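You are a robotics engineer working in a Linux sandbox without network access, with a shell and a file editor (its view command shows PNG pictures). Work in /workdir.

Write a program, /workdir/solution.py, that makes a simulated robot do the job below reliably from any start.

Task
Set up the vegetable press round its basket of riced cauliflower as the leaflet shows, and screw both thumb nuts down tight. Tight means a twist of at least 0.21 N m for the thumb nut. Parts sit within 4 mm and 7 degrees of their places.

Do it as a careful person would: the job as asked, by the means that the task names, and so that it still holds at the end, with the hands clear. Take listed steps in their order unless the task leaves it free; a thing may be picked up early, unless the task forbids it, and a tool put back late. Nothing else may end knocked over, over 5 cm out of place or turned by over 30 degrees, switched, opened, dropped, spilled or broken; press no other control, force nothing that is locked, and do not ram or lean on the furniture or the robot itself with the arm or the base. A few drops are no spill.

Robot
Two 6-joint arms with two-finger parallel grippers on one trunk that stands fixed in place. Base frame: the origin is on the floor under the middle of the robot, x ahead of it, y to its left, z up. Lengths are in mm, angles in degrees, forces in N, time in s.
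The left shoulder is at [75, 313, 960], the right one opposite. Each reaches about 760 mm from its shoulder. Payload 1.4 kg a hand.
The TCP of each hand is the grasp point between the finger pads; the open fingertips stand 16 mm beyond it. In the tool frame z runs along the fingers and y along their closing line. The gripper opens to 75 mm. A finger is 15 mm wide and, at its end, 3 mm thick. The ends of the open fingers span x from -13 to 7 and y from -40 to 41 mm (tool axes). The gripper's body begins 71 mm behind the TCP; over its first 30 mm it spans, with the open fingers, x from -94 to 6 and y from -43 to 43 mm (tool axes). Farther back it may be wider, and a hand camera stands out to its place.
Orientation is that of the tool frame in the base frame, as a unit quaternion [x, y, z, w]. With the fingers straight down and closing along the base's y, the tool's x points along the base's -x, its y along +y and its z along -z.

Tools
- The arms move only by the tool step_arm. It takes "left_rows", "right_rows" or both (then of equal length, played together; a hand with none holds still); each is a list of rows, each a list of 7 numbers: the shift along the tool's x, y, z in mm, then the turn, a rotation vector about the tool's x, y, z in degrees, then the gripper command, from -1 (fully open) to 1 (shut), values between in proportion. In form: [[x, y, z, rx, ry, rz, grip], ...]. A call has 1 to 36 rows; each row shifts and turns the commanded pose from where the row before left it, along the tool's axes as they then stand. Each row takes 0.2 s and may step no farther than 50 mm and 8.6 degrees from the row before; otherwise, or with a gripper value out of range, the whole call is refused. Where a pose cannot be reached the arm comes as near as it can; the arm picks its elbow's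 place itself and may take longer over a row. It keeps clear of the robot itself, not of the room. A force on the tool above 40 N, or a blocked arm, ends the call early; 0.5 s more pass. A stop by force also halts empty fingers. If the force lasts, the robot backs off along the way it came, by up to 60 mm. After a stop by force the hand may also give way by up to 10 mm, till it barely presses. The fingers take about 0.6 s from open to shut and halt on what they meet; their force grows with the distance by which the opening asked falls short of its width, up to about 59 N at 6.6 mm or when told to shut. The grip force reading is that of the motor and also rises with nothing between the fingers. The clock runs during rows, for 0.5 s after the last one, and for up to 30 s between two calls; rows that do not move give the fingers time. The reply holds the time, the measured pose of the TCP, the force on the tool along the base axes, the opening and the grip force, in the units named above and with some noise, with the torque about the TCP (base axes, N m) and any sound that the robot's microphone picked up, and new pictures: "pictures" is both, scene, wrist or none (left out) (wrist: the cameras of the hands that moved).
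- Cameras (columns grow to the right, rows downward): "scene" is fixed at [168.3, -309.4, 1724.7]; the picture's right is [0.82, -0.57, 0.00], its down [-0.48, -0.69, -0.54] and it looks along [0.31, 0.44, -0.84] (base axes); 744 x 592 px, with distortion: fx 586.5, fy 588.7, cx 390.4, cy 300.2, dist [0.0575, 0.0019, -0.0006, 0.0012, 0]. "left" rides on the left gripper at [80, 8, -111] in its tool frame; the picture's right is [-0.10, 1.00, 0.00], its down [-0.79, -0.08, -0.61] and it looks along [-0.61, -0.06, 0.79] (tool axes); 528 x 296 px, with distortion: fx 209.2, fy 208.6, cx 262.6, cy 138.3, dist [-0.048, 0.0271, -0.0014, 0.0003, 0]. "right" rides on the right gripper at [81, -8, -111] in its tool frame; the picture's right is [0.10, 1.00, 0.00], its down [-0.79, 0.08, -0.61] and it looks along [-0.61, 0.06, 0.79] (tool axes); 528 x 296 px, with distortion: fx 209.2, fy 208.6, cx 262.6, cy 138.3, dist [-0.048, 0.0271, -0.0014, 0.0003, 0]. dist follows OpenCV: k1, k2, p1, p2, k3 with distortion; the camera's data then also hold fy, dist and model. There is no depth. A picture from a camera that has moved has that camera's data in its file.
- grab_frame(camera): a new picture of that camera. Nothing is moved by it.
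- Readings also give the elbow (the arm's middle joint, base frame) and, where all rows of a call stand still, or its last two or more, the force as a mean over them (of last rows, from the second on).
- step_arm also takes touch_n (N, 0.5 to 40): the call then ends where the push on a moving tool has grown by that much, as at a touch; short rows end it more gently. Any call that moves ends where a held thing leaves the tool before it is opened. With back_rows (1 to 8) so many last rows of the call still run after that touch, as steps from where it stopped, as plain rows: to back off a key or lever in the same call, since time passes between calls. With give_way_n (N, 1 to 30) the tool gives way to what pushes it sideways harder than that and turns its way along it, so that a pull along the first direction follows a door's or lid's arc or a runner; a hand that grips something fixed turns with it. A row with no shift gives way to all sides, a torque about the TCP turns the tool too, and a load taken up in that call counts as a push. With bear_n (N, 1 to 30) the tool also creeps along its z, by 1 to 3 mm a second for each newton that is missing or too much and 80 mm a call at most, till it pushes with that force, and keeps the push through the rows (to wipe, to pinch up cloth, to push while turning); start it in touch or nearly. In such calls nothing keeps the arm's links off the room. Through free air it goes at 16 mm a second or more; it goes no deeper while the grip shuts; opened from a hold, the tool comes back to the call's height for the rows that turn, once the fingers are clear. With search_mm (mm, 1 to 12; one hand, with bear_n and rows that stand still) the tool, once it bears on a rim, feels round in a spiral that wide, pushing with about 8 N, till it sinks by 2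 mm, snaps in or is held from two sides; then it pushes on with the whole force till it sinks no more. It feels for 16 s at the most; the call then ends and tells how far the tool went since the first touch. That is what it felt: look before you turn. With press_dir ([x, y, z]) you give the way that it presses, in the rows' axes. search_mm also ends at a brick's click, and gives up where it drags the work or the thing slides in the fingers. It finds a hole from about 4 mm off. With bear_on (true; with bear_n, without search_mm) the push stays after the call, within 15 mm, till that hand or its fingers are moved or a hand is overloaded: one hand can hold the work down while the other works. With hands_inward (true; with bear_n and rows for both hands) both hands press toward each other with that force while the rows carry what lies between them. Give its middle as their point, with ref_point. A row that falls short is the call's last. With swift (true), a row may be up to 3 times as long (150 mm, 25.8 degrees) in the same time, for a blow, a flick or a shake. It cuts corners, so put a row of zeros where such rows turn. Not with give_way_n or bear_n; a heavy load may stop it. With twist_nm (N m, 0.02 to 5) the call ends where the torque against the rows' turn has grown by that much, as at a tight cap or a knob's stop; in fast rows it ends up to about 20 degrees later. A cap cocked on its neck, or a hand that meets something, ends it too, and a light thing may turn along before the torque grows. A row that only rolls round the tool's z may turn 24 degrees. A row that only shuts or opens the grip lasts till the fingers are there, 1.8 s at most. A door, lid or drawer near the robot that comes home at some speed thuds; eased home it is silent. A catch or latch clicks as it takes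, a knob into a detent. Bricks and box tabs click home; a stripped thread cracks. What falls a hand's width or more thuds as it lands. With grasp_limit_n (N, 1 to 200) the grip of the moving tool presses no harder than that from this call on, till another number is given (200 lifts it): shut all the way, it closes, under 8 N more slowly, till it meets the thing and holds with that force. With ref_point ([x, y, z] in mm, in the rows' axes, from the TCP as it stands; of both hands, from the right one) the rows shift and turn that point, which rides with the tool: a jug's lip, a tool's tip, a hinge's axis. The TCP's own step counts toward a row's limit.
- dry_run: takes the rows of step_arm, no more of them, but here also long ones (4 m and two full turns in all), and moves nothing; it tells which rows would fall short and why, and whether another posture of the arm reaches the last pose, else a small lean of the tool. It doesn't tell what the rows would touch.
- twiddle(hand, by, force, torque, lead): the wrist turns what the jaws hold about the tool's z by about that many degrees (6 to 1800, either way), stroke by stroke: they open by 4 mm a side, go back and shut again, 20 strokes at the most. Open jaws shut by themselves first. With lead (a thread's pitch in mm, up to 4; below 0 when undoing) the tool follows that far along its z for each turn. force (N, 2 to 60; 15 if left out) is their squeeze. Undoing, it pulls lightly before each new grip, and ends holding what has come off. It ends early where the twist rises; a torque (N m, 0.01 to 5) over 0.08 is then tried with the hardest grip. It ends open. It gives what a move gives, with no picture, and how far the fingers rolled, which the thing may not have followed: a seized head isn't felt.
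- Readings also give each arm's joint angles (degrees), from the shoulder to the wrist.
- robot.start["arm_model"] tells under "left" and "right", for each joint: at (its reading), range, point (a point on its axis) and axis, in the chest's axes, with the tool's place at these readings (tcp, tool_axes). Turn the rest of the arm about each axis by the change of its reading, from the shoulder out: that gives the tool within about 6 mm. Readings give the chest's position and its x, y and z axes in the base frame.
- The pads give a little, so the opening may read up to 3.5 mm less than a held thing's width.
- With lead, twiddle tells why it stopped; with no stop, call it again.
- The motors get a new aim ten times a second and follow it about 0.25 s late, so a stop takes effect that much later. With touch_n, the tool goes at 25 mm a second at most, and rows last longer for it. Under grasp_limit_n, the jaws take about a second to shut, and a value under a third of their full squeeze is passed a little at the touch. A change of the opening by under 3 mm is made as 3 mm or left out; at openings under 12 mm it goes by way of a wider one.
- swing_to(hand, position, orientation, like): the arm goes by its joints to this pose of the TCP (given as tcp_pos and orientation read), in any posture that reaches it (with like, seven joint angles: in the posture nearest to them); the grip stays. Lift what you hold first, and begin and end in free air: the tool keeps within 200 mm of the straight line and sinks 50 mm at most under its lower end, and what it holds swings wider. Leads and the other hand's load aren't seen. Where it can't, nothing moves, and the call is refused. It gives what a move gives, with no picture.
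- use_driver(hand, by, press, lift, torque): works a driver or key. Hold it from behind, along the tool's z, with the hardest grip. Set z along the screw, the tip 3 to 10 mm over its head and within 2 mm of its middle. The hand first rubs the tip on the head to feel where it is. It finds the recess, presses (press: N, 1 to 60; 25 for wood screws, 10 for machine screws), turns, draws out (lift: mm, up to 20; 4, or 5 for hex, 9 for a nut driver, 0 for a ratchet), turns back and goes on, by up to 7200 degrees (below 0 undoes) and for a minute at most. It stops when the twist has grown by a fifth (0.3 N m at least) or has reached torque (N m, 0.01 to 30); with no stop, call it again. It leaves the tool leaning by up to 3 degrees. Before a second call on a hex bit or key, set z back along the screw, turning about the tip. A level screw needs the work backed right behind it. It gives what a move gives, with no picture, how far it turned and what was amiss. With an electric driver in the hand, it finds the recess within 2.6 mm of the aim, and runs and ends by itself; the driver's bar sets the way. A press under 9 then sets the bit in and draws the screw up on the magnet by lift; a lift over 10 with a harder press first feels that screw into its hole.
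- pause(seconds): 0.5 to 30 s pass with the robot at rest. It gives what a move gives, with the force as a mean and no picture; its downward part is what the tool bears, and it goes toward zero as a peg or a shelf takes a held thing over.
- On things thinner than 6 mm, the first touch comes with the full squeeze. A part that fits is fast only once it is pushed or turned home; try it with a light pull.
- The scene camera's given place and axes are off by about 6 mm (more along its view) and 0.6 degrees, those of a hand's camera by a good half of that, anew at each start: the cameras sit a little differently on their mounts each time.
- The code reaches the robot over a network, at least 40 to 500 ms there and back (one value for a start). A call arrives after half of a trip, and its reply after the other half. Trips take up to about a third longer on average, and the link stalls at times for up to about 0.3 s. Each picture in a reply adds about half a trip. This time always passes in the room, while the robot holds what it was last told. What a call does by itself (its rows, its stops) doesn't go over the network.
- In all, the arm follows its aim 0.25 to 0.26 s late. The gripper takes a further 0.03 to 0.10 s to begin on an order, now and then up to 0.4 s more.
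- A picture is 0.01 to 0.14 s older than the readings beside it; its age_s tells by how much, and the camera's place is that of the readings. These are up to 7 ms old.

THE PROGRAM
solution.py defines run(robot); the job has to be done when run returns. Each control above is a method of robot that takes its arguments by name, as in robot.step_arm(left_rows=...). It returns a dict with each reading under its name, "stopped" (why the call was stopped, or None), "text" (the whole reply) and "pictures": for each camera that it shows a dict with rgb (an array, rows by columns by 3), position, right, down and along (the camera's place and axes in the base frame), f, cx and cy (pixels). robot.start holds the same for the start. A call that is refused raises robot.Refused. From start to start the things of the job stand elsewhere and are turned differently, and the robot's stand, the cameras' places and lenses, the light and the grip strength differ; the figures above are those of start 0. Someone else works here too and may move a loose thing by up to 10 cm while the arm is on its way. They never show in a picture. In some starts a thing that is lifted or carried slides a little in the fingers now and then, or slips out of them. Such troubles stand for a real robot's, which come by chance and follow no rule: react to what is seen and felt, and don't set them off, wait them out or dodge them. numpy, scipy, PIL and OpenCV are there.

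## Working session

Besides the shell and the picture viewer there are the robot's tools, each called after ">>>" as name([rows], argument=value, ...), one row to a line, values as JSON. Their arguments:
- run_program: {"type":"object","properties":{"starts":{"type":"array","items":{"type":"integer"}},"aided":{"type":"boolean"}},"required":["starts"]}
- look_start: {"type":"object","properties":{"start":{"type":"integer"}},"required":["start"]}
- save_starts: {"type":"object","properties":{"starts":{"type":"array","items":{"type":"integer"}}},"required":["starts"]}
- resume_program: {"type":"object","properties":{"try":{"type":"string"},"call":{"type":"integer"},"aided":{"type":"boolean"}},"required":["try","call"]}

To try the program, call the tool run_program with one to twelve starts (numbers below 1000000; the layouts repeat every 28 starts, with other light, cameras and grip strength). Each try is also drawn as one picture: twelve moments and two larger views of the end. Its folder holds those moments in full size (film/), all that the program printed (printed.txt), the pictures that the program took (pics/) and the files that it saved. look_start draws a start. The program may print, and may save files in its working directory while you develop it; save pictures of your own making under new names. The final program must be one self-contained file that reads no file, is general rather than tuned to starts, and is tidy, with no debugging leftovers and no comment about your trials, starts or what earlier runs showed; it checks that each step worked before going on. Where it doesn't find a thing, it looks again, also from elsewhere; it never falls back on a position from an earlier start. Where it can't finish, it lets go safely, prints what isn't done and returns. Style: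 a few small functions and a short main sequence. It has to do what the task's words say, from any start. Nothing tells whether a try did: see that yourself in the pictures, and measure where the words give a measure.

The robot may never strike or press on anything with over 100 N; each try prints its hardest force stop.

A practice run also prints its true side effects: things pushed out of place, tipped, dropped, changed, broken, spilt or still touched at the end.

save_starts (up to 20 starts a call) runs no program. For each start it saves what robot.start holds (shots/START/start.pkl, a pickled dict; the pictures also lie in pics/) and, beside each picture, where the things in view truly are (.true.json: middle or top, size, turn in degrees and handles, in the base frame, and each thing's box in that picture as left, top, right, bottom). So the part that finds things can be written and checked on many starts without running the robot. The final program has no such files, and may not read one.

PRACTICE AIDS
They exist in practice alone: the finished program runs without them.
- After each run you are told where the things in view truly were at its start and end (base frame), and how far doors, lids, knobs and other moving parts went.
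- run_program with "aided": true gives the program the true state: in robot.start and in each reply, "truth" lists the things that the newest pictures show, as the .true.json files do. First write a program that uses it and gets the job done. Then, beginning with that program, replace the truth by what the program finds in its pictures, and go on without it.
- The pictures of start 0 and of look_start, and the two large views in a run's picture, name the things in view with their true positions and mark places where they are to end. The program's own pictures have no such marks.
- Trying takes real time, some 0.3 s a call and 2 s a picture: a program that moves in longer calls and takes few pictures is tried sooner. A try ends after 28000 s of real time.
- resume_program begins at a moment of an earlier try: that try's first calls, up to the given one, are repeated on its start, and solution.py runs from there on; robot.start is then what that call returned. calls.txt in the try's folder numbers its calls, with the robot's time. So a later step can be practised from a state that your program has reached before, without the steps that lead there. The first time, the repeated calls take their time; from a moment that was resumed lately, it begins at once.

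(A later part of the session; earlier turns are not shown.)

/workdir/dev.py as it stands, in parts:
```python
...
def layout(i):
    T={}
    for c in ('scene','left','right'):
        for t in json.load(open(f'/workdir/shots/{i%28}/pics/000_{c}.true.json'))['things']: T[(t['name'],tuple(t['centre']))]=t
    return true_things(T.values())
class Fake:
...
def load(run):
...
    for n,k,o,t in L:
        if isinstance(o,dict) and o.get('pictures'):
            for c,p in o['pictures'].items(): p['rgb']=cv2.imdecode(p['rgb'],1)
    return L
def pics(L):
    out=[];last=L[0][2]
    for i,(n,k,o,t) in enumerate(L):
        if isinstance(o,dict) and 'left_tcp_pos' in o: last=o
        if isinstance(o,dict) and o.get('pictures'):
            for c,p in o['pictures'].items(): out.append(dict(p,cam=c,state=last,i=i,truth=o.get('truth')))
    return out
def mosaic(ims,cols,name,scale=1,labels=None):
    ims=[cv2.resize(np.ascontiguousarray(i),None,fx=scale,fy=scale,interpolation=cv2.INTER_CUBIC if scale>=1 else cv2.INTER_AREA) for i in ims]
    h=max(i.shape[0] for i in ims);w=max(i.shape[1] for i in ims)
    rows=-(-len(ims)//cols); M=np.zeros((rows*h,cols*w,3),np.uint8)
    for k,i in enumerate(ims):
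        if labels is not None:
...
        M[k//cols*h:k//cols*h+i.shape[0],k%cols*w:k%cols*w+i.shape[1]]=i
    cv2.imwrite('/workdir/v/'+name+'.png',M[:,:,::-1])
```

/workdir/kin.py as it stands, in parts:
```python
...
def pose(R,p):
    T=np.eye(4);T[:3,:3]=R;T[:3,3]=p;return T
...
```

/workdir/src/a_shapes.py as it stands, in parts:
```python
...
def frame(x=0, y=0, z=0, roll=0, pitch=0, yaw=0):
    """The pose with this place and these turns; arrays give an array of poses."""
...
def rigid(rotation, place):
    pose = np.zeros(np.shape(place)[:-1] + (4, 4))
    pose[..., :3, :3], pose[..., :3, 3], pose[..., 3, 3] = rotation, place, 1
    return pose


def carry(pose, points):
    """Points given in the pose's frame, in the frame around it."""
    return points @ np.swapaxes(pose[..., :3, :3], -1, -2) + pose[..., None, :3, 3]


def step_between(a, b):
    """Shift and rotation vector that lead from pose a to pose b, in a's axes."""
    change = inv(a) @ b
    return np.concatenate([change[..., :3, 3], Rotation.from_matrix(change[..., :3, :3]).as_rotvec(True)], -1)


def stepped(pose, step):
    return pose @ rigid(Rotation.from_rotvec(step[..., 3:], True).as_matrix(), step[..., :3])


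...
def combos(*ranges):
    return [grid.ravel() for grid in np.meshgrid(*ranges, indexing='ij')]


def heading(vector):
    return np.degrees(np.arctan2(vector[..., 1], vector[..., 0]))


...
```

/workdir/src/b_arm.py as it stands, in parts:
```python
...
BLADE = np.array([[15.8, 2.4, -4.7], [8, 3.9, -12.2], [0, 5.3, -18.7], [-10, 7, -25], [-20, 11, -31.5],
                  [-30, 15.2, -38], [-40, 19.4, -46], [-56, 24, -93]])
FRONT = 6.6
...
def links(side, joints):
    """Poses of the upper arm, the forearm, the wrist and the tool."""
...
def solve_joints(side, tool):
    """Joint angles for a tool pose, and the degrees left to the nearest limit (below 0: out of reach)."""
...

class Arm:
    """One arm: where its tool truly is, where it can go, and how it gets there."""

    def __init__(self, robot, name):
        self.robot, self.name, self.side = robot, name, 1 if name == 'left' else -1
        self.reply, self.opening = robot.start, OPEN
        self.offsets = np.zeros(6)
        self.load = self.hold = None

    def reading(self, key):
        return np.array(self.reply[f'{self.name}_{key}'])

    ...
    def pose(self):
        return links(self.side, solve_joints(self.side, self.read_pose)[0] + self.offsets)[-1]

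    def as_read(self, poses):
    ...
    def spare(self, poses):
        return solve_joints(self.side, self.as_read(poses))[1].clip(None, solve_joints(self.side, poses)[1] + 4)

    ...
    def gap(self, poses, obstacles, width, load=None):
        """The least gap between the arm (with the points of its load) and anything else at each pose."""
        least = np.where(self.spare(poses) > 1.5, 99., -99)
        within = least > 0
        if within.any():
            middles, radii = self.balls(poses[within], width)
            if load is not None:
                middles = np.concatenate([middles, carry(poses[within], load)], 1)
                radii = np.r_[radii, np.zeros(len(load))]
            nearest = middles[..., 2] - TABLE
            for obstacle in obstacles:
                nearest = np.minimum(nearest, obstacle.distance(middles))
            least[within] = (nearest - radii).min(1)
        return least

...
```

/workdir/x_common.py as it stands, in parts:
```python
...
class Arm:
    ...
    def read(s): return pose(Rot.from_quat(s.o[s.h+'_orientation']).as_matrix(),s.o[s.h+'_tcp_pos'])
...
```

```bash
cd /workdir; ls runs; tail -n 3 runs/00[6-9]*/printed.txt
```

```text
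003_start22
004_start13
005_start13
006_start13
006_start2
006_start20
006_start7
==> runs/006_start13/printed.txt <==
  File "solution.py", line 276, in route
    raise Failed(f'no free way for the {self.name} arm')
<run_path>.Failed: no free way for the left arm

==> runs/006_start2/printed.txt <==
layout 2 t0 1798997475.4668999
t1 1798997612.7803516 137.31345224380493 126

==> runs/006_start20/printed.txt <==
layout 20 t0 1798997475.4769804
t1 1798997621.7521336 146.2751533985138 126

==> runs/006_start7/printed.txt <==
  File "solution.py", line 276, in route
    raise Failed(f'no free way for the {self.name} arm')
<run_path>.Failed: no free way for the right arm
```

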